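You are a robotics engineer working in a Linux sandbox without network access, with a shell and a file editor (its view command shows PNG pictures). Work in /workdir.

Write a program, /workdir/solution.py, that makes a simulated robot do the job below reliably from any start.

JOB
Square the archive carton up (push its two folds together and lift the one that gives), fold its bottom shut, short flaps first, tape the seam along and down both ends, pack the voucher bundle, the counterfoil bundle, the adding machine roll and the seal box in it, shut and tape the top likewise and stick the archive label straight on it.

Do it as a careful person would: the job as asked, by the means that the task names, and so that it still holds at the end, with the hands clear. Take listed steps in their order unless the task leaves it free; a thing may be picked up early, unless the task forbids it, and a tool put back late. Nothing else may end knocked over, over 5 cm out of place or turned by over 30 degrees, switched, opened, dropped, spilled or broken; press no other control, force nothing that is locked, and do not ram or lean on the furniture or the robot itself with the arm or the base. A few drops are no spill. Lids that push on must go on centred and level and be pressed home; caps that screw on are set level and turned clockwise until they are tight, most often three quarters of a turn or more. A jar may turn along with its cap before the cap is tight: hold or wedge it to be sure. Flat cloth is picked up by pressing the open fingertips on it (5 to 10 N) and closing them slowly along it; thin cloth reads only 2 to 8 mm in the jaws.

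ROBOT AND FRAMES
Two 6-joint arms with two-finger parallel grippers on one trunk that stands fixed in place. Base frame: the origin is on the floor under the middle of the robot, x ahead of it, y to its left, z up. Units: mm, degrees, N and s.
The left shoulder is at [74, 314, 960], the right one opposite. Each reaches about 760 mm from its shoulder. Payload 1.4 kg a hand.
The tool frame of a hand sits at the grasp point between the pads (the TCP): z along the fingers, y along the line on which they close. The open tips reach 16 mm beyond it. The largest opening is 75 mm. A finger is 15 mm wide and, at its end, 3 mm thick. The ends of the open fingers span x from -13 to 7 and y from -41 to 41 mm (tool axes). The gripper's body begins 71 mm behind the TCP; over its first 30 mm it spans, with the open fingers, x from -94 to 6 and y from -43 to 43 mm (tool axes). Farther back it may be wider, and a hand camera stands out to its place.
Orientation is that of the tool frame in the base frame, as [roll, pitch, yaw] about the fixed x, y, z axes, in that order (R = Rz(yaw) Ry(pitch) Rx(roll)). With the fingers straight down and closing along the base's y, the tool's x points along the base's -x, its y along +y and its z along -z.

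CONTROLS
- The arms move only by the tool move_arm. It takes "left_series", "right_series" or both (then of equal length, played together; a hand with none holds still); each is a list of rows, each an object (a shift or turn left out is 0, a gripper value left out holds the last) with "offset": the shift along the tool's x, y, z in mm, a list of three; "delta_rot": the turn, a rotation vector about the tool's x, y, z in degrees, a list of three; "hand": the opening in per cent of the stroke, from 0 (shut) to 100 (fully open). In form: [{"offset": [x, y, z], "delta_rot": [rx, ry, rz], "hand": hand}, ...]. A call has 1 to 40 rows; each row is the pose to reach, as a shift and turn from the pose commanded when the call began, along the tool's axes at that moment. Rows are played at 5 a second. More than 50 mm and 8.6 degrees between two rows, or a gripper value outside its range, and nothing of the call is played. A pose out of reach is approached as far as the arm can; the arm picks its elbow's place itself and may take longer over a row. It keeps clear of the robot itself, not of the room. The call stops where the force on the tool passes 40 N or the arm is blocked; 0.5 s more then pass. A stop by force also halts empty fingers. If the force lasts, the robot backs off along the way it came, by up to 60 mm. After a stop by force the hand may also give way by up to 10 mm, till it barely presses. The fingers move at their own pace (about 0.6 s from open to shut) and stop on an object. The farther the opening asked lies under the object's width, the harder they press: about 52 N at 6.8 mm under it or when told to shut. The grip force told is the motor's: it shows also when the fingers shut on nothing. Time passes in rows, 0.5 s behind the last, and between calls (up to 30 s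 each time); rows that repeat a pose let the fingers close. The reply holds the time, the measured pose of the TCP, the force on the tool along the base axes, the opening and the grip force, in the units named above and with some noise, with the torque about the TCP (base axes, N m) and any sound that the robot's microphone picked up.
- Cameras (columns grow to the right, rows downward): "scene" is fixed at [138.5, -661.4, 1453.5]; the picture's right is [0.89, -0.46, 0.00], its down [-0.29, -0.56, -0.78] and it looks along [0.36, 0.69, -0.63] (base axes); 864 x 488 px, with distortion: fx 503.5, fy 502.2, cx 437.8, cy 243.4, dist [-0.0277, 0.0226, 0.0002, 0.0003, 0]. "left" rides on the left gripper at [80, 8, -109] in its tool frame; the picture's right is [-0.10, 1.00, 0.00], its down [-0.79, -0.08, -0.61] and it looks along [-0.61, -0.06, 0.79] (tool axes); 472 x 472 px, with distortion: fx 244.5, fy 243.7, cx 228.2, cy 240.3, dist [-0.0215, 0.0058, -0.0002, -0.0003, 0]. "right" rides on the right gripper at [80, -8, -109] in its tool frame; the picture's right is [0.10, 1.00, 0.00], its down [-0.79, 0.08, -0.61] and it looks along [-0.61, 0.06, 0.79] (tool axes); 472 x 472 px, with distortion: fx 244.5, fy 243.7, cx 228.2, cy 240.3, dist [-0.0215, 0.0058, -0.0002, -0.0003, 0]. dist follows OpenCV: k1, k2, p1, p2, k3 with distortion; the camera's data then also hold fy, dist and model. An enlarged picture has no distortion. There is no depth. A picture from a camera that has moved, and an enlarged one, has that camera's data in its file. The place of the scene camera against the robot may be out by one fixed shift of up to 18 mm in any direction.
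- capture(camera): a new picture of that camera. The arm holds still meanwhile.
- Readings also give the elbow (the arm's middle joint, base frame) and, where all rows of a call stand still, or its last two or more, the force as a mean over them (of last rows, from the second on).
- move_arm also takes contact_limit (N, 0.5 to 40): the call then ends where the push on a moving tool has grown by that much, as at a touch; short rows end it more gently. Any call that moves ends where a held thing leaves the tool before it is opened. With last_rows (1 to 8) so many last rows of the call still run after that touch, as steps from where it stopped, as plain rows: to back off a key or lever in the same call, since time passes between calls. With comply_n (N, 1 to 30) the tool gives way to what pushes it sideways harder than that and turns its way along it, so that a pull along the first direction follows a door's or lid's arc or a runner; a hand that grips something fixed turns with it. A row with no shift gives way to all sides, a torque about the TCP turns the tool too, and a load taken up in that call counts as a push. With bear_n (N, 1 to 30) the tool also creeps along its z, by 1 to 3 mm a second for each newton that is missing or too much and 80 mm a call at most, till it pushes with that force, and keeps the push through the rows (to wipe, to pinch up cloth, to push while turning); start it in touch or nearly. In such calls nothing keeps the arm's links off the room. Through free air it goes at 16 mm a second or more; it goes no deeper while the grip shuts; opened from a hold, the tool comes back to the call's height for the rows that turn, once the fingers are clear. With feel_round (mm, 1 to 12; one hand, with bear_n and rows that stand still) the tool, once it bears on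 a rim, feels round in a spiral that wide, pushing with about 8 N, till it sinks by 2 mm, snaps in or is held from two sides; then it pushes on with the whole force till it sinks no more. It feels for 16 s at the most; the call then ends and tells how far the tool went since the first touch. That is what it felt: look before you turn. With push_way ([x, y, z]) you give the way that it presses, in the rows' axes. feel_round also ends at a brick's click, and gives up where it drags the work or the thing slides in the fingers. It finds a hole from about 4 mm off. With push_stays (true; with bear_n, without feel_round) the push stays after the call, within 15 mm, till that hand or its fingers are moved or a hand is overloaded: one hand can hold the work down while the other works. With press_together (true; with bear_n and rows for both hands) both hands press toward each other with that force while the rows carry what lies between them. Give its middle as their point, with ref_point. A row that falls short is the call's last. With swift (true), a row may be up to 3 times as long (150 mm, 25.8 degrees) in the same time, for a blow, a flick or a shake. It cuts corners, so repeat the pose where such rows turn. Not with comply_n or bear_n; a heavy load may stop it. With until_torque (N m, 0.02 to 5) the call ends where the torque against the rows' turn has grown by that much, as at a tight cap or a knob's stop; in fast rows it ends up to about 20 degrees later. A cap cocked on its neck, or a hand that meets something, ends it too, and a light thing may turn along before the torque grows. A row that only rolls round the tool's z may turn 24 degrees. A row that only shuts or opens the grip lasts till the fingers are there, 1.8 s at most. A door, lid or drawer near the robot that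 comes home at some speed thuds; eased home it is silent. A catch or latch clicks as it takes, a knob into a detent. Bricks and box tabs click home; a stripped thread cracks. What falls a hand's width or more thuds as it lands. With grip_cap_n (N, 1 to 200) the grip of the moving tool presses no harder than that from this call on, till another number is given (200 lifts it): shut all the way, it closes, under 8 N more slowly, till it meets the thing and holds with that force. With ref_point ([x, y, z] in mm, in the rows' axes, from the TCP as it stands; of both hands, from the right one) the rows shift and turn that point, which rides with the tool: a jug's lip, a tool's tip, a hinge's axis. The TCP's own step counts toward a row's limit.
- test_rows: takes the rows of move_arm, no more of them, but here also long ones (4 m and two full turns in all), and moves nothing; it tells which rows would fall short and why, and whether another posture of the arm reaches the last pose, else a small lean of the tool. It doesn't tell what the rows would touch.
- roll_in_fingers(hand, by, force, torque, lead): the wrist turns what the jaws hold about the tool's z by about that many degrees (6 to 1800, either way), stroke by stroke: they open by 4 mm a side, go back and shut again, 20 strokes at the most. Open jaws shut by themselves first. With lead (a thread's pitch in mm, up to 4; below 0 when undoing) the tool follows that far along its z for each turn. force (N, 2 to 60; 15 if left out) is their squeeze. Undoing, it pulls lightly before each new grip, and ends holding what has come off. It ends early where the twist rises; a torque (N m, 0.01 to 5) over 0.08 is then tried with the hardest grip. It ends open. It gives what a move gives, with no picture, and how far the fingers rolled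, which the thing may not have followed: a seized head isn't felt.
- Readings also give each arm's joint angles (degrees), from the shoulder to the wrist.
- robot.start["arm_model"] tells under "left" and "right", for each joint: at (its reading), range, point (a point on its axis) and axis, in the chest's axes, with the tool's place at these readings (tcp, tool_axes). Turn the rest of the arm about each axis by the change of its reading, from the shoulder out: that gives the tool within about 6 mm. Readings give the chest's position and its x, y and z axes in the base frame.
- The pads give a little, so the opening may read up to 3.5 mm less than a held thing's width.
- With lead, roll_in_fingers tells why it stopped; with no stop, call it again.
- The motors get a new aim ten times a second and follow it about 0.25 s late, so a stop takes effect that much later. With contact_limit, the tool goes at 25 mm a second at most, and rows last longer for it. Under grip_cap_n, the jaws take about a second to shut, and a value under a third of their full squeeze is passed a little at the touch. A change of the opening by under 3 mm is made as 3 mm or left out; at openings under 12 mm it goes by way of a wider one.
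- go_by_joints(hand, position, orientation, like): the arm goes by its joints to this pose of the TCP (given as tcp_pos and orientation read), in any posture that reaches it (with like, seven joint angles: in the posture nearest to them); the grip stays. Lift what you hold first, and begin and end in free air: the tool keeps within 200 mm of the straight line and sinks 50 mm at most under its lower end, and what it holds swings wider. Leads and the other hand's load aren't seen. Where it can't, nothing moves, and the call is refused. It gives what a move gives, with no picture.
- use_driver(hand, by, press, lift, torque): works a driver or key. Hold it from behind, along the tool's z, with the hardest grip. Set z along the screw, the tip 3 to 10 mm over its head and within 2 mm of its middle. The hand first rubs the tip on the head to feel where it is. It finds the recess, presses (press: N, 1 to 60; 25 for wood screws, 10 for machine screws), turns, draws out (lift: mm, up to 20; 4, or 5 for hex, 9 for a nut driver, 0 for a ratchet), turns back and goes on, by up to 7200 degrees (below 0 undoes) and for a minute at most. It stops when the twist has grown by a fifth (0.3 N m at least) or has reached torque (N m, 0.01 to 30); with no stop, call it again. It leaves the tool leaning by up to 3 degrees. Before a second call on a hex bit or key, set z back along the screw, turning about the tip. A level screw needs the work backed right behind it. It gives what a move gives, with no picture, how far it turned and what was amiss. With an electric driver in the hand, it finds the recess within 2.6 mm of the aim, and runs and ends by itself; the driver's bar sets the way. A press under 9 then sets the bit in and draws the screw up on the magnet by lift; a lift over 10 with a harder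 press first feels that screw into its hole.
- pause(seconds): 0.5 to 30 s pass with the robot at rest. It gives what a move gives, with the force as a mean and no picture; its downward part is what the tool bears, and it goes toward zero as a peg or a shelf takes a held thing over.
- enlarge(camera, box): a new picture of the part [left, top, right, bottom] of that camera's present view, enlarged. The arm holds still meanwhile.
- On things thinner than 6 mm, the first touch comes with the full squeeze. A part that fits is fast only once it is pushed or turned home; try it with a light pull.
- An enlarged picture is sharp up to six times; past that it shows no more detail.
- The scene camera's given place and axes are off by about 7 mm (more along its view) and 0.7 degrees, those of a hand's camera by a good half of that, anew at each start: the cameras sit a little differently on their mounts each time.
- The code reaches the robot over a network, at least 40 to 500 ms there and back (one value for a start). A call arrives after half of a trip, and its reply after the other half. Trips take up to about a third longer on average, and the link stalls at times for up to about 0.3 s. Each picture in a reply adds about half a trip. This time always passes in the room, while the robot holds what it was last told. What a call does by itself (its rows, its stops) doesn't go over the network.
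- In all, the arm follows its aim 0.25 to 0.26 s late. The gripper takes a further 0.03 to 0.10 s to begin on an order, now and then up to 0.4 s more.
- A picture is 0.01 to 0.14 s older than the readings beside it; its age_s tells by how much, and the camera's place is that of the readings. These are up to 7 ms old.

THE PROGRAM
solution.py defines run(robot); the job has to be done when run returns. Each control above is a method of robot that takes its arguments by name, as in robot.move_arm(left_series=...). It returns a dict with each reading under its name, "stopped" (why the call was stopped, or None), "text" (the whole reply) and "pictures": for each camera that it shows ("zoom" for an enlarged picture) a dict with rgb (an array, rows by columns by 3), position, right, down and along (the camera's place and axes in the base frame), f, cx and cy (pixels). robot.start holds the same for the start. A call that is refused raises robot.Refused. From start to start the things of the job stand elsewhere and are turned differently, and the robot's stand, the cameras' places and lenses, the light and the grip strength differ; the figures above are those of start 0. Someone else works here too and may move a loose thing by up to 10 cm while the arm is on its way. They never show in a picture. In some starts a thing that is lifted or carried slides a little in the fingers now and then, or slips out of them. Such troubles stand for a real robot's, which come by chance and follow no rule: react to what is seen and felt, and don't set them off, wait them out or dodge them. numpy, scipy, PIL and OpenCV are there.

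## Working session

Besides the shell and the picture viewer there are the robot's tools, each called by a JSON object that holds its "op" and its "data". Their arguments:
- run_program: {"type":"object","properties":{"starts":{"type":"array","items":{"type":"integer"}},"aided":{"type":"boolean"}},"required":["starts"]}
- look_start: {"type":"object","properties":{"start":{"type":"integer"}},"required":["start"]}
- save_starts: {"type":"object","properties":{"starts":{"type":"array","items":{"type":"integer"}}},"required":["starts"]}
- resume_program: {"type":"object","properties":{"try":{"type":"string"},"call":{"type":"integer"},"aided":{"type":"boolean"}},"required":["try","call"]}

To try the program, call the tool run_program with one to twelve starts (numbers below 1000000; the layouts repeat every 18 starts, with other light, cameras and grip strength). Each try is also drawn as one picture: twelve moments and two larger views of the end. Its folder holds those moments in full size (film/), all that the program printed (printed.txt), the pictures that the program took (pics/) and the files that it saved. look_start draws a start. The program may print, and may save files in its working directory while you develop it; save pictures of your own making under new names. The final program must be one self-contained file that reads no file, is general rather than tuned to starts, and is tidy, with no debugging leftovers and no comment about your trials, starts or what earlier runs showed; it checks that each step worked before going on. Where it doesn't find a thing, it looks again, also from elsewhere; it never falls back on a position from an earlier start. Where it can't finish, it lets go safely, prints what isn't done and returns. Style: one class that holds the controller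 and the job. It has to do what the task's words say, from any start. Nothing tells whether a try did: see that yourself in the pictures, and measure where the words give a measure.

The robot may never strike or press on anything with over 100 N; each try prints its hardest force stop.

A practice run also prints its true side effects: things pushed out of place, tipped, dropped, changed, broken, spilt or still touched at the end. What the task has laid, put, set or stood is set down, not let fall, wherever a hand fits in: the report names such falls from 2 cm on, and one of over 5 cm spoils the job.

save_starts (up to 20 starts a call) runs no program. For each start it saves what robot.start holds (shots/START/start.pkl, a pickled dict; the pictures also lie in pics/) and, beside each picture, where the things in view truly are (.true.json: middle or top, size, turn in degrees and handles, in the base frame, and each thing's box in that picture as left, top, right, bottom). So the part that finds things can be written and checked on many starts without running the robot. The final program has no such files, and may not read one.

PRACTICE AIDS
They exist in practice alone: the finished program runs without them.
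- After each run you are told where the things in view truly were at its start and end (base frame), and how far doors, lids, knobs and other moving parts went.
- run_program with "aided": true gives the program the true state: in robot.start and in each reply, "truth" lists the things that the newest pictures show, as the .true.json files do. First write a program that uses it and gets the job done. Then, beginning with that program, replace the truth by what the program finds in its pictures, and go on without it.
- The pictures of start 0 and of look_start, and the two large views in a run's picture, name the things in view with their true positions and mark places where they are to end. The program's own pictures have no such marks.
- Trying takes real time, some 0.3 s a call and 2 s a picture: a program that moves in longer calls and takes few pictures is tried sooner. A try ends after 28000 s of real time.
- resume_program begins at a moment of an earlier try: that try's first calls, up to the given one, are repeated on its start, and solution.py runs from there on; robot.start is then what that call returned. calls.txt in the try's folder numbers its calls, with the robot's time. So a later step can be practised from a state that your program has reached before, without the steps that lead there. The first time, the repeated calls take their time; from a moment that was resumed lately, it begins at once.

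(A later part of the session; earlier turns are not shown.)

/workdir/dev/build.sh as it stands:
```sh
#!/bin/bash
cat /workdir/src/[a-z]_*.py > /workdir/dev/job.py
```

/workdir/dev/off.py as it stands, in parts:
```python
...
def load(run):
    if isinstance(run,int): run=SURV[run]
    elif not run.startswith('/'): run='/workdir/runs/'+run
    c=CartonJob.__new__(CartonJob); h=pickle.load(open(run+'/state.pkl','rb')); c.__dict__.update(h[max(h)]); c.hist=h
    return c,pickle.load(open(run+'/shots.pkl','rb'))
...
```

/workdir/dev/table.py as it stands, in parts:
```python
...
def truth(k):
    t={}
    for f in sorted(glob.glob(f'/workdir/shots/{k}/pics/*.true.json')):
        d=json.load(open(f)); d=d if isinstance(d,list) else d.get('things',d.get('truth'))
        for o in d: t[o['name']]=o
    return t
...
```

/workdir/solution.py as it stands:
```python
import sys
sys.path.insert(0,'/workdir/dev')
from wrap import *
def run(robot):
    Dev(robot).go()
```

```bash
cd /workdir; ls runs | tail -40; ls runs/098_start177; head -5 runs/098_start177/calls.txt; cat dev/wrap.py
```

```text
096_start141
096_start142
096_start146
096_start148
097_start132
097_start162
097_start163
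097_start165
097_start167
097_start169
097_start170
097_start171
097_start172
097_start173
097_start174
097_start175
098_start176
098_start177
098_start178
098_start179
098_start180
098_start181
098_start182
098_start183
098_start184
098_start185
098_start186
098_start187
099_start177
099_start179
099_start180
099_start185
099_start188
099_start189
099_start190
099_start191
099_start192
099_start193
099_start194
099_start195
calls.txt
film
film.png
pics
printed.txt
solution.py
1 3.3 s move_arm
2 4.2 s go_by_joints
3 5.0 s go_by_joints
4 5.3 s capture
5 5.5 s capture
"""dev wrapper: logging, truth, saved pictures, resume"""
import sys,os,pickle,copy,time,traceback
sys.path.insert(0,'/workdir/dev')
from job import *
from PIL import Image
np.set_printoptions(suppress=True,linewidth=170,precision=1)
class Dev(CartonJob):
    def __init__(s,robot,resume=None):
        s.n=0; s.t=0; s.truth={}; s.logf=open('log.txt','w'); s.shots=[]; s.finds=[]; s.hist={}; s.t0=time.time()
        if resume:
            d=pickle.load(open(f'/workdir/runs/{resume[0]}/state.pkl','rb'))
            s.__dict__.update(d[resume[1]]); s.hist={k:v for k,v in d.items() if k<=resume[1]}; s.robot=robot; s.note(robot.start)
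        else: super().__init__(robot)
    def log(s,*a): print(f'[{s.n} t={s.t:.0f} w={time.time()-s.t0:.0f}]',*a,file=s.logf,flush=True)
    def mark(s,tag=''):
        s.hist[s.n]=copy.deepcopy({k:v for k,v in s.__dict__.items() if k not in('robot','logf','hist','shots','t0','finds','latest')}); s.log('MARK',tag)
        pickle.dump(s.hist,open('state.pkl','wb'))
    def close(s):
        s.mark('END'); pickle.dump(s.shots,open('shots.pkl','wb')); pickle.dump(s.finds,open('finds.pkl','wb'))
    def note(s,r):
        super().note(r); s.t=r.get('time',s.t)
        for t in r.get('truth') or []: s.truth[t['name'].replace('archive carton ','')]=dict(t,n=s.n)
    def call(s,name,**kw):
        s.n+=1
        try: r=super().call(name,**kw)
        except RuntimeError as e: s.log('STOP',name,str(e)[:200]); s.status(); raise
        except Exception as e: s.n-=1; s.log('REFUSED',name,e); raise
        extra=[l for l in r['text'].split('\n') if not l.startswith(('left_','right_','time','chest','left joints','right joints','taken')) and 'times; it has' not in l and not l.startswith('stops so far')]
        if r['stopped'] or extra: s.log(name,'STOP' if r['stopped'] else '',extra or r['stopped'])
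        return r
    def read_picture(s,camera,picture):
        p=super().read_picture(camera,picture); p.n=s.n; p.truth=copy.deepcopy(s.truth); s.shots.append(p); return p
    def status(s,tag='',hs=HANDS):
        for h in ([hs] if isinstance(hs,str) else hs):
            a=s.arms[h]; s.log(tag,h[0],'p',s.where(h)[:3,3],'lag',s.goal(h)[:3,3]-s.where(h)[:3,3],round(apart(s.goal(h),s.where(h))[1],1),'F',a.force,'op',a.opening)
    def angles(s,tag=''):
        t=s.truth.get('archive carton',{})
        s.log(tag,'carton',t.get('centre'),t.get('yaw'),t.get('tilt'),t.get('n'),' '.join(k.replace(' flap','').replace(' bottom','B').replace(' top','T').replace(' wall','W')+'=%d'%v['now']+('' if v['n']==s.n else '?') for k,v in sorted(s.truth.items()) if 'now' in v and 'drawer' not in k))
    def find(s,name,options,*a,**k):
        i=super().find(name,options,*a,**k); p=s.places[name]
        t=s.truth.get({'carton':'archive carton','label':'archive label','gun':'red tape gun'}.get(name,name))
        if t:
            c=vec(*t['centre']); y=t['yaw']
            if name=='carton' and p[2,3]<760 and 'back wall' in s.truth:
                b=s.truth['back wall']; t=dict(t,n=b['n']); c=vec(*b['centre'])+p[:3,1]*150
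            if name=='carton' and 790<c[2]<890: c=min((c+rot(z=y+k*90)@vec(76,0,0) for k in (1,3)),key=lambda v:np.linalg.norm((v-p[:3,3])[:2]))
            if name=='gun': p=p@frame(-141,51)
            s.log('FOUND',name,i,p[:3,3],round(yaw_of(p),1),'err',(p[:3,3]-c)[:2],round((yaw_of(p)-y+45)%90-45,1),'age',s.n-t['n'])
        if name=='carton': s.angles()
        return i
    def search(s,shots,options,turn):
        r=super().search(shots,options,turn); s.log('score %.2f'%r[0],r[1],'from guess',apart(r[2],options[r[1]][1]))
        s.finds.append((s.n,[h.n for h in shots],options,turn,r)); return r
    def let_go(s):
        s.log('TROUBLE',traceback.format_exc().strip().split('\n')[-1][:200],[(x.name,x.lineno) for x in traceback.extract_tb(sys.exc_info()[2])[1:4]]); super().let_go()
    def take_label(s,d):
        super().take_label(d); h=s.places['label in hand']; s.log('HELD',h[:3,3],h[:3,0]*100)
    def tape_marks(s):
        r=super().tape_marks(); s.log('TAPE',np.fmax.reduce(r)*100); return r
    def locate(s,*a,**k):
        r=super().locate(*a,**k); s.top=max(getattr(s,'top',0),r[1]); return r
    def gun_in_hand(s,before):
        s.top=0; g=super().gun_in_hand(before); d=GUN_GRASP@g@inverse(before)@inverse(GUN_GRASP); s.grasp_now=GUN_GRASP@before@inverse(g)
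        s.log('SLIDE roller',d[:3,3],'turn',rotvec(d[:3,:3])[1].round(),'score %.2f'%s.top); return g
    def move(s,*a,**k):
        f=sys._getframe(1)
        while f.f_code.co_name in('press','approach','roll','dab','lift'): f=f.f_back
        try: super().move(*a,**k)
        finally:
            hs=[h for i,h in enumerate(HANDS) if k.get(h) is not None or len(a)>i and a[i] is not None]
            s.log(f'{f.f_code.co_name}:{f.f_lineno}',*[f"{h[0]} p{s.where(h)[:3,3].round()} lag{(s.goal(h)[:3,3]-s.where(h)[:3,3]).round()} F{s.arms[h].force.round()} o{s.arms[h].opening:.0f} d{apart(s.arms[h].command,s.read_pose(h,s.arms[h].q))[0]:.0f}" for h in hs],
                  *(['R',(inverse(s.places['carton']@frame(z=LID))@s.where('right')@inverse(getattr(s,'grasp_now',GUN_GRASP)))[:3,3].round()] if f.f_code.co_name=='lay_tape' and hs==['right'] else []))
            if f.f_code.co_name not in('lay_tape','grasp','stow','take_gun','put_back','stick_label','take_label'): s.angles('   ')
    def travel(s,*a,**k):
        t=s.t; q0=both(lambda h:s.arms[h].q)
        try: super().travel(*a,**k)
        finally: s.log('travel',sys._getframe(1).f_code.co_name,'%.0fs'%(s.t-t),*[f"{h[0]} p{s.where(h)[:3,3].round()} q{s.arms[h].q.round()} dq{abs(s.arms[h].goal_q-s.arms[h].q).max():.0f}" for h in HANDS if abs(q0[h]-s.arms[h].q).max()>1])
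    def pack_good(s,name): s.mark(name); super().pack_good(name)
    def take_gun(s): s.mark('take_gun'); super().take_gun()
    def go(s,first=None,last=None):
        steps=s.steps(); names=[f.__name__ for _,f in steps]; done=[]
        try:
            for n,f in steps[names.index(first) if first else 0:names.index(last)+1 if last else None]:
                s.mark(f.__name__); f(); done.append(f.__name__)
            s.travel(PARKED,PARKED)
        except Exception as e:
            s.log('FAIL',traceback.format_exc()); print('FAIL in',f.__name__,repr(e)[:150])
        finally: s.close()
class Fake:
    """dry run: perfect arms, blank pictures"""
    class Refused(Exception): pass
    def __init__(s,start=16):
        s.start=pickle.load(open(f'/workdir/shots/{start}/start.pkl','rb')); s.pics=s.start['pictures']; s.k=CartonJob(s); s.t=0
        s.q=both(lambda h:s.k.arms[h].q); s.op=both(lambda h:75.); s.cmd=both(lambda h:s.k.arms[h].command)
        s.told=both(lambda h:s.k.read_picture(h,s.pics[h]).told)
        for a in s.k.arms.values(): a.flex=0
    def rep(s):
        r={'stopped':None,'text':'time','time':s.t,'pictures':{}}
        for h in HANDS: r.update({h+'_tcp_pos':0,h+'_joint angles':np.insert(s.q[h],2,0),h+'_wrist_force':[0,0,0],h+'_opening':s.op[h]})
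        return r
    def move_arm(s,**kw):
        for h in HANDS:
            if h+'_series' in kw:
                prev=M0=s.cmd[h]; n=len(kw[h+'_series']); assert n<=40
                for row in kw[h+'_series']:
                    cur=M0@pose(rot(*row['delta_rot']),row['offset']); g=apart(prev,cur); prev=cur; assert g[0]<=50 and g[1]<=8.6,g
                    s.q[h]=s.k.inverse_kinematics(h,cur,s.q[h])[0]; s.op[h]=row.get('hand',s.op[h]/.75)*.75
                s.cmd[h]=cur
        s.t+=n/5+.8
        return s.rep()
    def go_by_joints(s,hand,position,orientation,like):
        s.cmd[hand]=pose(Rotation.from_euler('xyz',orientation,degrees=True).as_matrix(),position); return s.rep()
    def pause(s,seconds): s.t+=seconds; return s.rep()
    def capture(s,camera):
        C=s.k.read_pose(camera,s.q[camera])@s.told[camera]; s.t+=.5
        return {'stopped':None,'text':'taken','pictures':{camera:dict(s.pics[camera],position=C[:3,3],right=C[:3,0],down=C[:3,1],along=C[:3,2])}}
    def enlarge(s,camera,box): s.t+=.5; return {'stopped':None,'text':'taken','pictures':{'zoom':s.pics[camera]}}
```

```bash
cd /workdir; cat dev/lat.py; python dev/lat.py 096 097 099 2>&1 | tail -75 | cut -c1-150
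```

```text
import sys,pickle,glob,re; sys.path.insert(0,'/workdir/dev')
from wrap import *
out=[]
for d in sorted(sum((glob.glob(f'/workdir/runs/{r}_start*') for r in sys.argv[1:]),[])):
    log=open(d+'/log.txt').read(); st=pickle.load(open(d+'/state.pkl','rb')); shots={s.n:s for s in pickle.load(open(d+'/shots.pkl','rb'))}
    for part in log.split('MARK take_gun')[1:]:
        sl=re.findall(r'\[(\d+) t=[^\]]*\] SLIDE roller \[([^\]]*)\] turn (\S+) score (\S+)',part)
        if len(sl)<2: continue
        n0,n1=int(sl[0][0]),int(sl[1][0]); k=max(x for x in st if x<n0); j=Dev.__new__(Dev); j.__dict__.update(st[k])
        s=shots[n1]; g=s.truth['red tape gun']; c=s.truth['archive carton']
        if g['n']!=n1 or 'handles' not in g: print(d[-12:],'no truth'); continue
        W={k:vec(*s.truth[k]['centre']) for k in('back wall',) if k in s.truth}
        yaw=c['yaw']; cc=vec(*c['centre']); est=j.places['carton']
        cc=min((cc+rot(z=yaw+k*90)@vec(76,0,0) for k in (1,3)),key=lambda v:np.linalg.norm((v-est[:3,3])[:2]))
        yw=yaw_of(est)-((yaw_of(est)-yaw+45)%90-45); true=frame(*cc[:2],est[2,3],yw)
        a,b=(apply(inverse(true),v) for v in (g['centre'],g['handles'][0]))
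        tool=inverse(est)@j.true_pose('right',s.q['right']); gun=tool@inverse(GUN_GRASP)
        ma,mb=apply(gun,[(-141,51,0),(-235,34,0)])
        slope=((a-b)[0]-(ma-mb)[0])/94; err=(a-ma)[0]+141*slope
        t=re.search(r'TAPE \[([^\]]*)\]',part); m=np.array([float(x) for x in t.group(1).split()]) if t else []
        corr=-float(sl[1][1].split()[2])
        print(d[-12:],'top' if est[2,3]<830 else 'bot','turns %3s %3s'%(sl[0][2],sl[1][2]),'true tilt %5.1f handle %5.1f'%(np.degrees(slope),(b-mb)[0]),'roller err raw %5.1f corr %5.1f left %5.1f'%(err,corr,err-corr),'yawerr %.1f'%(yaw_of(est)-yw),'GAP' if (m<15).any() else '')
        out.append((err,corr))
o=np.array(out); print(o[:,0].mean(),o[:,0].std(),(o[:,0]-o[:,1]).mean(),(o[:,0]-o[:,1]).std(),(o[:,0]+o[:,1]).std())
096_start110 bot turns -2.0 0.0 true tilt   0.2 handle  -0.9 roller err raw   0.0 corr  -0.0 left   0.0 yawerr -1.3 
096_start110 top turns -3.0 1.0 true tilt   0.5 handle   0.2 roller err raw   2.2 corr   3.4 left  -1.2 yawerr 0.0 
096_start112 bot turns 1.0 1.0 true tilt  -0.2 handle   3.7 roller err raw   2.8 corr   3.4 left  -0.6 yawerr -1.2 
096_start112 top turns -2.0 2.0 true tilt  -0.5 handle   4.6 roller err raw   2.5 corr   6.7 left  -4.2 yawerr 0.1 
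096_start123 bot turns 0.0 0.0 true tilt   0.7 handle  -1.5 roller err raw   1.5 corr   0.0 left   1.5 yawerr -0.1 
096_start123 top turns -2.0 0.0 true tilt   0.9 handle   1.1 roller err raw   4.6 corr   0.1 left   4.5 yawerr 1.3 
096_start132 bot turns -3.0 1.0 true tilt   0.0 handle  -7.5 roller err raw  -7.3 corr   3.3 left -10.6 yawerr -2.4 
096_start141 bot turns -3.0 1.0 true tilt   1.2 handle  -1.4 roller err raw   3.7 corr   3.4 left   0.3 yawerr 0.0 GAP
096_start141 bot turns 3.0 -2.0 true tilt   1.0 handle  -0.9 roller err raw   3.3 corr  -6.7 left  10.0 yawerr -0.0 
096_start141 top turns 3.0 -2.0 true tilt   1.1 handle  -1.1 roller err raw   3.4 corr  -6.7 left  10.1 yawerr 0.5 
096_start142 bot turns -1.0 -2.0 true tilt   1.1 handle  -7.0 roller err raw  -2.4 corr  -6.7 left   4.3 yawerr -1.8 
096_start142 top turns 0.0 -1.0 true tilt   1.5 handle  -3.2 roller err raw   3.1 corr  -3.4 left   6.5 yawerr -1.2 
096_start146 bot turns -4.0 -0.0 true tilt   0.4 handle  -2.9 roller err raw  -1.2 corr   0.1 left  -1.3 yawerr -1.1 
096_start146 top turns -3.0 -0.0 true tilt   0.8 handle   1.4 roller err raw   4.7 corr   0.1 left   4.6 yawerr 1.4 
096_start148 bot turns -1.0 -1.0 true tilt   0.4 handle  -1.5 roller err raw   0.1 corr  -3.5 left   3.6 yawerr -1.1 
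096_start148 top turns 1.0 -0.0 true tilt   0.6 handle   4.6 roller err raw   7.0 corr   0.0 left   7.0 yawerr 0.3 
097_start132 bot turns 2.0 0.0 true tilt   0.9 handle  -4.9 roller err raw  -1.2 corr   0.0 left  -1.2 yawerr -2.7 
097_start132 top turns 1.0 5.0 true tilt   4.8 handle  -0.5 roller err raw  19.1 corr  17.0 left   2.1 yawerr -0.7 
097_start162 bot turns 2.0 -0.0 true tilt   0.8 handle   3.5 roller err raw   6.6 corr   0.0 left   6.6 yawerr 0.2 
097_start162 top turns 1.0 -2.0 true tilt   1.2 handle  -2.8 roller err raw   2.1 corr  -6.7 left   8.8 yawerr 0.1 
097_start163 bot turns -1.0 1.0 true tilt   0.9 handle   0.9 roller err raw   4.5 corr   3.4 left   1.1 yawerr -0.2 
097_start163 top turns -1.0 2.0 true tilt   1.4 handle   1.1 roller err raw   6.9 corr   6.8 left   0.1 yawerr 0.3 
097_start165 bot turns -4.0 0.0 true tilt   0.8 handle  -4.8 roller err raw  -1.5 corr  -0.0 left  -1.5 yawerr -0.8 
097_start165 top turns -4.0 3.0 true tilt   0.2 handle  -1.3 roller err raw  -0.7 corr  10.1 left -10.8 yawerr 0.3 
097_start167 bot turns -1.0 2.0 true tilt   0.9 handle   0.3 roller err raw   4.0 corr   6.7 left  -2.7 yawerr -0.6 
097_start167 top turns -1.0 3.0 true tilt   0.3 handle   0.4 roller err raw   1.5 corr  10.1 left  -8.6 yawerr -0.2 
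097_start169 bot turns -1.0 -1.0 true tilt   1.3 handle -10.3 roller err raw  -5.0 corr  -3.3 left  -1.7 yawerr -1.2 
097_start169 top turns 4.0 -1.0 true tilt   1.2 handle  -0.4 roller err raw   4.7 corr  -3.4 left   8.1 yawerr 0.5 
097_start170 bot turns 1.0 -2.0 true tilt   0.9 handle  -6.4 roller err raw  -2.7 corr  -6.8 left   4.1 yawerr -1.7 
097_start170 top turns -4.0 4.0 true tilt   0.8 handle  -1.8 roller err raw   1.5 corr  13.5 left -12.0 yawerr 0.8 GAP
097_start170 top turns 2.0 1.0 true tilt   1.3 handle  -5.8 roller err raw  -0.4 corr   3.4 left  -3.8 yawerr -1.6 
097_start171 bot turns 2.0 -1.0 true tilt   0.1 handle   2.4 roller err raw   2.9 corr  -3.3 left   6.2 yawerr -1.0 
097_start171 top turns 1.0 -1.0 true tilt   0.4 handle  -0.9 roller err raw   0.7 corr  -3.4 left   4.1 yawerr -0.7 
097_start172 bot turns 2.0 1.0 true tilt   0.8 handle  -3.9 roller err raw  -0.6 corr   3.4 left  -4.0 yawerr -2.0 
097_start172 top turns 2.0 2.0 true tilt   0.9 handle   0.1 roller err raw   3.6 corr   6.7 left  -3.1 yawerr -0.5 
097_start173 bot turns 0.0 -1.0 true tilt   0.5 handle  -7.9 roller err raw  -5.8 corr  -3.4 left  -2.4 yawerr -1.5 
097_start173 top turns 2.0 0.0 true tilt   1.5 handle  -3.8 roller err raw   2.6 corr  -0.0 left   2.6 yawerr -0.4 
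097_start174 bot turns -5.0 4.0 true tilt   0.6 handle   3.9 roller err raw   6.6 corr  13.5 left  -6.9 yawerr 1.7 GAP
097_start174 bot turns -3.0 2.0 true tilt   0.6 handle   1.8 roller err raw   4.1 corr   6.7 left  -2.6 yawerr 0.7 
097_start174 top turns -3.0 1.0 true tilt   0.7 handle   0.6 roller err raw   3.5 corr   3.4 left   0.1 yawerr 1.1 
097_start175 bot turns -2.0 2.0 true tilt   0.8 handle  -1.1 roller err raw   2.0 corr   6.7 left  -4.7 yawerr 0.4 GAP
097_start175 bot turns -1.0 4.0 true tilt   3.7 handle  -3.0 roller err raw  12.0 corr  13.4 left  -1.4 yawerr 0.1 
097_start175 top turns -5.0 3.0 true tilt   1.0 handle  -4.3 roller err raw  -0.2 corr  10.1 left -10.3 yawerr 0.3 
099_start177 bot turns -1.0 2.0 true tilt   0.6 handle  -2.7 roller err raw  -0.3 corr   6.7 left  -7.0 yawerr -2.0 
099_start177 top turns -1.0 1.0 true tilt   1.2 handle  -0.7 roller err raw   4.4 corr   3.4 left   1.0 yawerr 0.8 
099_start179 bot turns 0.0 -1.0 true tilt   1.0 handle  -9.2 roller err raw  -5.3 corr  -3.4 left  -1.9 yawerr -2.2 
099_start179 top turns -2.0 3.0 true tilt   0.8 handle  -3.3 roller err raw   0.0 corr  10.1 left -10.1 yawerr -0.7 
099_start180 bot turns -2.0 1.0 true tilt   0.6 handle  -1.1 roller err raw   1.3 corr   3.4 left  -2.1 yawerr -1.2 
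099_start180 top turns -2.0 1.0 true tilt   1.0 handle   1.0 roller err raw   5.1 corr   3.4 left   1.7 yawerr 0.0 
099_start185 bot turns -3.0 -0.0 true tilt   0.7 handle   0.6 roller err raw   3.3 corr   0.1 left   3.2 yawerr -0.1 
099_start185 top turns -4.0 2.0 true tilt   0.2 handle  -1.4 roller err raw  -0.5 corr   6.9 left  -7.4 yawerr 0.1 
099_start188 bot turns 0.0 2.0 true tilt   0.6 handle  -0.0 roller err raw   2.5 corr   6.7 left  -4.2 yawerr -1.2 
099_start188 top turns -3.0 1.0 true tilt   0.9 handle  -6.4 roller err raw  -2.5 corr   3.3 left  -5.8 yawerr -0.9 
099_start189 bot turns -2.0 -1.0 true tilt   1.3 handle  -3.7 roller err raw   1.8 corr  -3.3 left   5.1 yawerr -0.8 
099_start190 bot turns 0.0 -0.0 true tilt   0.8 handle  -7.8 roller err raw  -4.4 corr   0.0 left  -4.4 yawerr -2.0 
099_start190 top turns 1.0 -0.0 true tilt   1.0 handle  -2.0 roller err raw   2.0 corr  -0.0 left   2.0 yawerr -0.2 
099_start191 bot turns -3.0 1.0 true tilt   0.9 handle  -6.9 roller err raw  -3.3 corr   3.4 left  -6.7 yawerr -1.5 
099_start191 top turns -3.0 1.0 true tilt   0.9 handle  -7.8 roller err raw  -4.3 corr   3.4 left  -7.7 yawerr -1.2 
099_start192 bot turns 1.0 -1.0 true tilt   0.5 handle  -7.4 roller err raw  -5.5 corr  -3.4 left  -2.1 yawerr -2.0 
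099_start192 top turns -2.0 -1.0 true tilt   0.4 handle  -5.5 roller err raw  -3.9 corr  -3.3 left  -0.6 yawerr -0.7 
099_start193 bot turns 0.0 -1.0 true tilt   1.1 handle  -5.5 roller err raw  -1.1 corr  -3.4 left   2.3 yawerr -0.8 
099_start193 top turns -2.0 2.0 true tilt   0.6 handle  -2.5 roller err raw  -0.1 corr   6.7 left  -6.8 yawerr 0.8 
099_start194 bot turns 0.0 -1.0 true tilt   1.0 handle  -3.4 roller err raw   0.9 corr  -3.4 left   4.3 yawerr -0.3 
099_start194 top turns 0.0 -1.0 true tilt   0.6 handle  -1.0 roller err raw   1.3 corr  -3.3 left   4.6 yawerr 0.8 
099_start195 bot turns 0.0 2.0 true tilt   1.0 handle  -0.4 roller err raw   3.8 corr   6.7 left  -2.9 yawerr -1.2 
099_start195 top turns -1.0 2.0 true tilt   0.6 handle   7.0 roller err raw   9.7 corr   6.7 left   3.0 yawerr 1.3 
1.5700074672742292 4.282024050878004 -0.6345379872712251 5.3243240915310555 8.318050329710262
```

```bash
cd /workdir; cat dev/res.sh dev/full.sh dev/tp.sh; grep -n MARK runs/096_start141/log.txt | head -8;  grep -n MARK runs/097_start174/log.txt | head -8; grep -n MARK runs/097_start175/log.txt | head -8; bash dev/tp.sh 096_start141 1; python - <<'E'
import pickle,sys
sys.path.insert(0,'dev')
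sh=pickle.load(open('runs/096_start141/shots.pkl','rb'))
s=[x for x in sh if x.n>120][0]
for k,v in s.truth.items(): print(k,v)
E
```

```text
#!/bin/bash
# res.sh run call first last
cat > /workdir/solution.py <<F
import sys
sys.path.insert(0,'/workdir/dev')
from wrap import *
def run(robot):
    Dev(robot,('$1',$2)).go('$3',${4:+'$4'})
F
bash /workdir/dev/build.sh
#!/bin/bash
cat > /workdir/solution.py <<G
import sys
sys.path.insert(0,'/workdir/dev')
from wrap import *
def run(robot):
    Dev(robot).go($1)
G
bash /workdir/dev/build.sh
#!/bin/bash
# tp.sh RUN N : compact view of the N-th tape pass
awk -v n=$2 '/MARK take_gun/{k++} k==n' runs/$1/log.txt | sed -E 's/ w=[0-9]+\]/]/; s/ t=[0-9]+//; s/\.([] ])/\1/g; s/  +/ /g; s/\[ /[/g' | awk '/heard/{s=$0; sub(/.*heard: /,"",s); gsub(/[]\047]/,"",s); next} /lay_tape:/{sub(/lay_tape:/,""); gsub(/ o22/,""); sub(/ r p\[[^]]*\]/," r"); print $0, s; s=""; next} /SLIDE|TAPE|TROUBLE|FOUND carton|STOP/{print substr($0,1,120)} /TAPE/{exit}'
1:[0 t=0 w=0] MARK look_round
25:[30 t=58 w=328] MARK square_up
111:[83 t=198 w=499] MARK stand_tube
125:[94 t=228 w=540] MARK fold_bottom
170:[122 t=288 w=626] MARK tape_bottom
186:[132 t=312 w=657] MARK take_gun
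265:[198 t=447 w=894] MARK take_gun
360:[272 t=603 w=1143] MARK turn_over
1:[0 t=0 w=0] MARK look_round
25:[30 t=46 w=384] MARK square_up
92:[71 t=146 w=490] MARK stand_tube
106:[82 t=174 w=521] MARK fold_bottom
151:[110 t=222 w=579] MARK tape_bottom
167:[120 t=242 w=603] MARK take_gun
247:[186 t=352 w=772] MARK take_gun
342:[260 t=484 w=963] MARK turn_over
1:[0 t=0 w=0] MARK look_round
25:[30 t=55 w=410] MARK square_up
92:[71 t=169 w=522] MARK stand_tube
106:[82 t=199 w=553] MARK fold_bottom
151:[112 t=264 w=630] MARK tape_bottom
167:[122 t=287 w=655] MARK take_gun
252:[192 t=426 w=847] MARK take_gun
346:[266 t=578 w=1051] MARK turn_over
[142] SLIDE roller [2.9 0.7 10.3] turn -3.0 score 0.38
[146] 1438 l p[394 8 962] lag[2 -2 1] F[1 -0 2] o60 d14 
[147] 1439 l p[392 9 934] lag[4 -3 -1] F[-2 2 17] o60 d81 
[148] SLIDE roller [-0.1 -0.8 -3.4] turn 1.0 score 0.39
[149] 1443 r lag[-2 2 5] F[3 -1 -4] d40 R [-1 -140 -50] 
[150] 1444 r lag[-1 -0 1] F[3 0 -4] d40 R [-0 -133 -47] 
[151] 1445 r lag[-1 2 -1] F[-2 -1 -5] d34 R [0 -125 -46] 
[152] 1446 r lag[1 0 1] F[5 -2 -5] d41 R [-0 -121 -45] rip
[153] 1448 r lag[-0 0 4] F[4 -3 -6] d45 R [-0 -121 -36] rip
[154] 1448 r lag[0 -0 -2] F[3 -3 -6] d44 R [0 -120 -17] 
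[155] 1448 r lag[0 -1 2] F[3 -3 -6] d45 R [0 -119 -8] rip
[156] 1449 r lag[-1 1 -1] F[0 -0 -4] d40 R [0 -125 -4] 
[157] 1450 r lag[-1 2 7] F[0 0 -6] d42 R [-3 -122 12] 
[158] 1451 r lag[-1 -1 0] F[1 -0 -4] d42 R [0 -104 19] 
[159] 1452 r lag[-0 -0 0] F[2 1 -2] d29 R [-0 -102 13] 
[160] 1453 r lag[1 1 2] F[4 1 2] d17 R [0 -100 11] rip
[161] 1455 r lag[3 -2 2] F[2 0 3] d21 R [-2 -63 11] rip
[162] 1455 r lag[0 -1 1] F[3 -1 3] d22 R [-1 -39 11] rip
[163] 1455 r lag[-1 1 0] F[2 -1 3] d23 R [-1 -11 12] rip
[164] 1457 l p[451 52 954] lag[0 0 -1] F[-1 0 -1] o0 d1 rip
[165] 1458 l p[450 51 932] lag[1 1 -3] F[-2 0 2] o0 d13 
[166] 1459 l p[450 51 928] lag[1 1 1] F[2 0 16] o0 d74 rip
[167] 1461 r lag[-6 5 -0] F[2 -0 3] d22 R [-0 6 12] 
[168] 1461 r lag[-1 -0 0] F[2 0 4] d24 R [-1 49 12] rip
[169] 1461 r lag[0 2 -1] F[0 -2 4] d29 R [-1 77 13] 
[170] 1461 r lag[1 -1 -1] F[0 0 4] d29 R [0 91 13] 
[171] 1461 r lag[-0 1 -2] F[1 -0 3] d25 R [1 97 14] 
[172] 1461 r lag[-1 1 -0] F[0 -1 3] d24 R [-1 100 13] 
[173] 1461 r lag[-1 0 -0] F[0 -1 2] d23 R [-1 105 13] 
[174] 1462 r lag[2 -2 -2] F[1 -1 -5] d31 R [3 109 16] 
[175] 1464 r lag[1 -2 -20] F[1 -1 -1] d16 R [10 120 16] 
[176] 1464 r lag[4 -4 -8] F[-0 0 -3] d27 R [8 133 2] 
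[177] 1464 r lag[3 -2 -1] F[1 2 -4] d34 R [3 138 -6] 
[178] 1466 r lag[6 -4 -3] F[-3 4 -4] d38 R [5 131 -5] 
[179] 1468 r lag[-4 2 -2] F[-2 3 -3] d41 R [0 118 -7] snap, rip
[180] 1468 r lag[-4 3 -1] F[-5 2 -3] d39 R [-3 118 -20] rip
[181] 1468 r lag[-4 3 0] F[-4 1 -3] d37 R [-4 119 -34] 
[182] 1468 r lag[-4 3 0] F[-4 1 -4] d36 R [-3 119 -45] 
[183] 1469 r lag[0 1 5] F[-3 2 -6] d42 R [-3 121 -49] snap
[184] 1470 r lag[-0 0 1] F[0 2 -5] d43 R [-1 125 -47] 
[185] 1471 r lag[-0 0 7] F[0 -0 -7] d44 R [-5 152 -37] 
[186] 1472 r lag[1 -1 1] F[1 -0 -6] d46 R [0 163 69] 
[187] 1473 l p[449 91 996] lag[2 1 2] F[-0 -1 -2] o0 d3 
[198] FOUND carton 0 [459.5 -15.1 871.3] 62.0 err [-6.2 2.8] -0.0 age 0
[198] TAPE [88.4 86.1 79.2 74.3 6.9 20.9 nan 98.1]
archive carton {'name': 'archive carton', 'centre': [388.0, -26.0, 871.0], 'size': [220.0, 91.0, 4.0], 'yaw': -90.0, 'tilt': 90, 'foot_top_z': [826.0, 917.0], 'n': 121}
voucher bundle {'name': 'voucher bundle', 'centre': [469.0, 326.0, 776.0], 'size': [112.0, 50.0, 28.0], 'yaw': -93.0, 'tilt': 0, 'foot_top_z': [762.0, 790.0], 'n': 121}
inside {'name': 'archive carton inside', 'top': [465.0, -26.0, 911.0], 'size': [208.0, 138.0], 'yaw': -90.0, 'n': 121}
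counterfoil bundle {'name': 'counterfoil bundle', 'centre': [666.0, 316.0, 774.0], 'size': [96.0, 44.0, 24.0], 'yaw': -93.0, 'tilt': 0, 'foot_top_z': [762.0, 786.0], 'n': 121}
adding machine roll {'name': 'adding machine roll', 'centre': [570.0, 365.0, 781.0], 'size': [53.0, 53.0, 38.0], 'yaw': -93.0, 'tilt': 0, 'foot_top_z': [762.0, 800.0], 'n': 121}
seal box {'name': 'seal box', 'centre': [565.0, 277.0, 777.0], 'size': [40.0, 70.0, 30.0], 'yaw': -93.0, 'tilt': 0, 'foot_top_z': [762.0, 792.0], 'n': 121}
archive label {'name': 'archive label', 'centre': [443.0, -292.0, 837.0], 'size': [76.0, 114.0, 0.0], 'yaw': -91.0, 'tilt': 0, 'foot_top_z': [836.0, 838.0], 'n': 121}
back bottom flap {'name': 'archive carton back bottom flap', 'centre': [512.0, -23.0, 941.0], 'handles': [[488.0, -59.0, 959.0]], 'moves': 'turns', 'axis': [0.0, -1.0, 0.0], 'pivot': [542.0, -23.0, 917.0], 'now': 51.9, 'shut_open': [90.0, 0.0], 'n': 121}
front bottom flap {'name': 'archive carton front bottom flap', 'centre': [418.0, -26.0, 941.0], 'handles': [[442.0, 10.0, 959.0]], 'moves': 'turns', 'axis': [0.0, 1.0, 0.0], 'pivot': [388.0, -26.0, 917.0], 'now': 51.8, 'shut_open': [90.0, 0.0], 'n': 121}
left bottom flap {'name': 'archive carton left bottom flap', 'centre': [466.0, 49.0, 911.0], 'handles': [[491.0, 20.0, 910.0]], 'moves': 'turns', 'axis': [1.0, 0.01, 0.0], 'pivot': [466.0, 88.0, 913.0], 'now': 92.7, 'shut_open': [90.0, 0.0], 'n': 121}
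right bottom flap {'name': 'archive carton right bottom flap', 'centre': [464.0, -98.0, 912.0], 'handles': [[440.0, -69.0, 910.0]], 'moves': 'turns', 'axis': [-1.0, -0.01, 0.0], 'pivot': [465.0, -136.0, 913.0], 'now': 92.5, 'shut_open': [90.0, 0.0], 'n': 121}
back wall {'name': 'archive carton back wall', 'centre': [542.0, -23.0, 871.0], 'moves': 'turns', 'axis': [0.0, 0.0, 1.0], 'pivot': [540.0, -133.0, 871.0], 'now': 89.0, 'shut_open': [90.0, 0.0], 'n': 118}
left wall {'name': 'archive carton left wall', 'centre': [466.0, 88.0, 871.0], 'moves': 'turns', 'axis': [0.0, 0.0, 1.0], 'pivot': [541.0, 87.0, 871.0], 'now': 91.0, 'shut_open': [90.0, 0.0], 'n': 121}
label feeder {'name': 'label feeder', 'centre': [469.0, -292.0, 799.0], 'size': [120.0, 118.0, 75.0], 'yaw': -91.0, 'tilt': 0, 'foot_top_z': [762.0, 837.0], 'n': 121}
back top flap {'name': 'archive carton back top flap', 'centre': [541.0, -22.0, 788.0], 'handles': [[540.0, -22.0, 758.0]], 'moves': 'turns', 'axis': [0.0, 1.0, 0.0], 'pivot': [542.0, -22.0, 826.0], 'now': 1.2, 'shut_open': [90.0, 0.0], 'n': 117}
front top flap {'name': 'archive carton front top flap', 'centre': [389.0, -26.0, 788.0], 'handles': [[389.0, -26.0, 758.0]], 'moves': 'turns', 'axis': [0.0, -1.0, 0.0], 'pivot': [388.0, -26.0, 826.0], 'now': 0.6, 'shut_open': [90.0, 0.0], 'n': 118}
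red tape gun {'name': 'red tape gun', 'centre': [589.0, -365.0, 791.0], 'size': [307.0, 125.0, 58.0], 'yaw': -91.0, 'tilt': 0, 'foot_top_z': [762.0, 820.0], 'handles': [[572.0, -271.0, 791.0]], 'n': 27}
tape board {'name': 'tape board', 'centre': [524.0, -363.0, 764.0], 'size': [330.0, 280.0, 28.0], 'yaw': -91.0, 'tilt': 0, 'foot_top_z': [750.0, 778.0], 'n': 30}
goods board {'name': 'goods board', 'centre': [570.0, 321.0, 764.0], 'size': [160.0, 280.0, 28.0], 'yaw': -93.0, 'tilt': 0, 'foot_top_z': [750.0, 778.0], 'n': 79}
left top flap {'name': 'archive carton left top flap', 'centre': [466.0, 88.0, 792.0], 'handles': [[466.0, 88.0, 762.0]], 'moves': 'turns', 'axis': [-1.0, -0.01, 0.0], 'pivot': [466.0, 88.0, 830.0], 'now': 0.0, 'shut_open': [90.0, 0.0], 'n': 121}
right wall {'name': 'archive carton right wall', 'centre': [465.0, -136.0, 871.0], 'moves': 'turns', 'axis': [0.0, 0.0, 1.0], 'pivot': [390.0, -136.0, 871.0], 'now': 91.0, 'shut_open': [90.0, 0.0], 'n': 121}
right top flap {'name': 'archive carton right top flap', 'centre': [465.0, -136.0, 792.0], 'handles': [[465.0, -136.0, 762.0]], 'moves': 'turns', 'axis': [1.0, 0.01, 0.0], 'pivot': [465.0, -136.0, 830.0], 'now': -0.0, 'shut_open': [90.0, 0.0], 'n': 121}
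```

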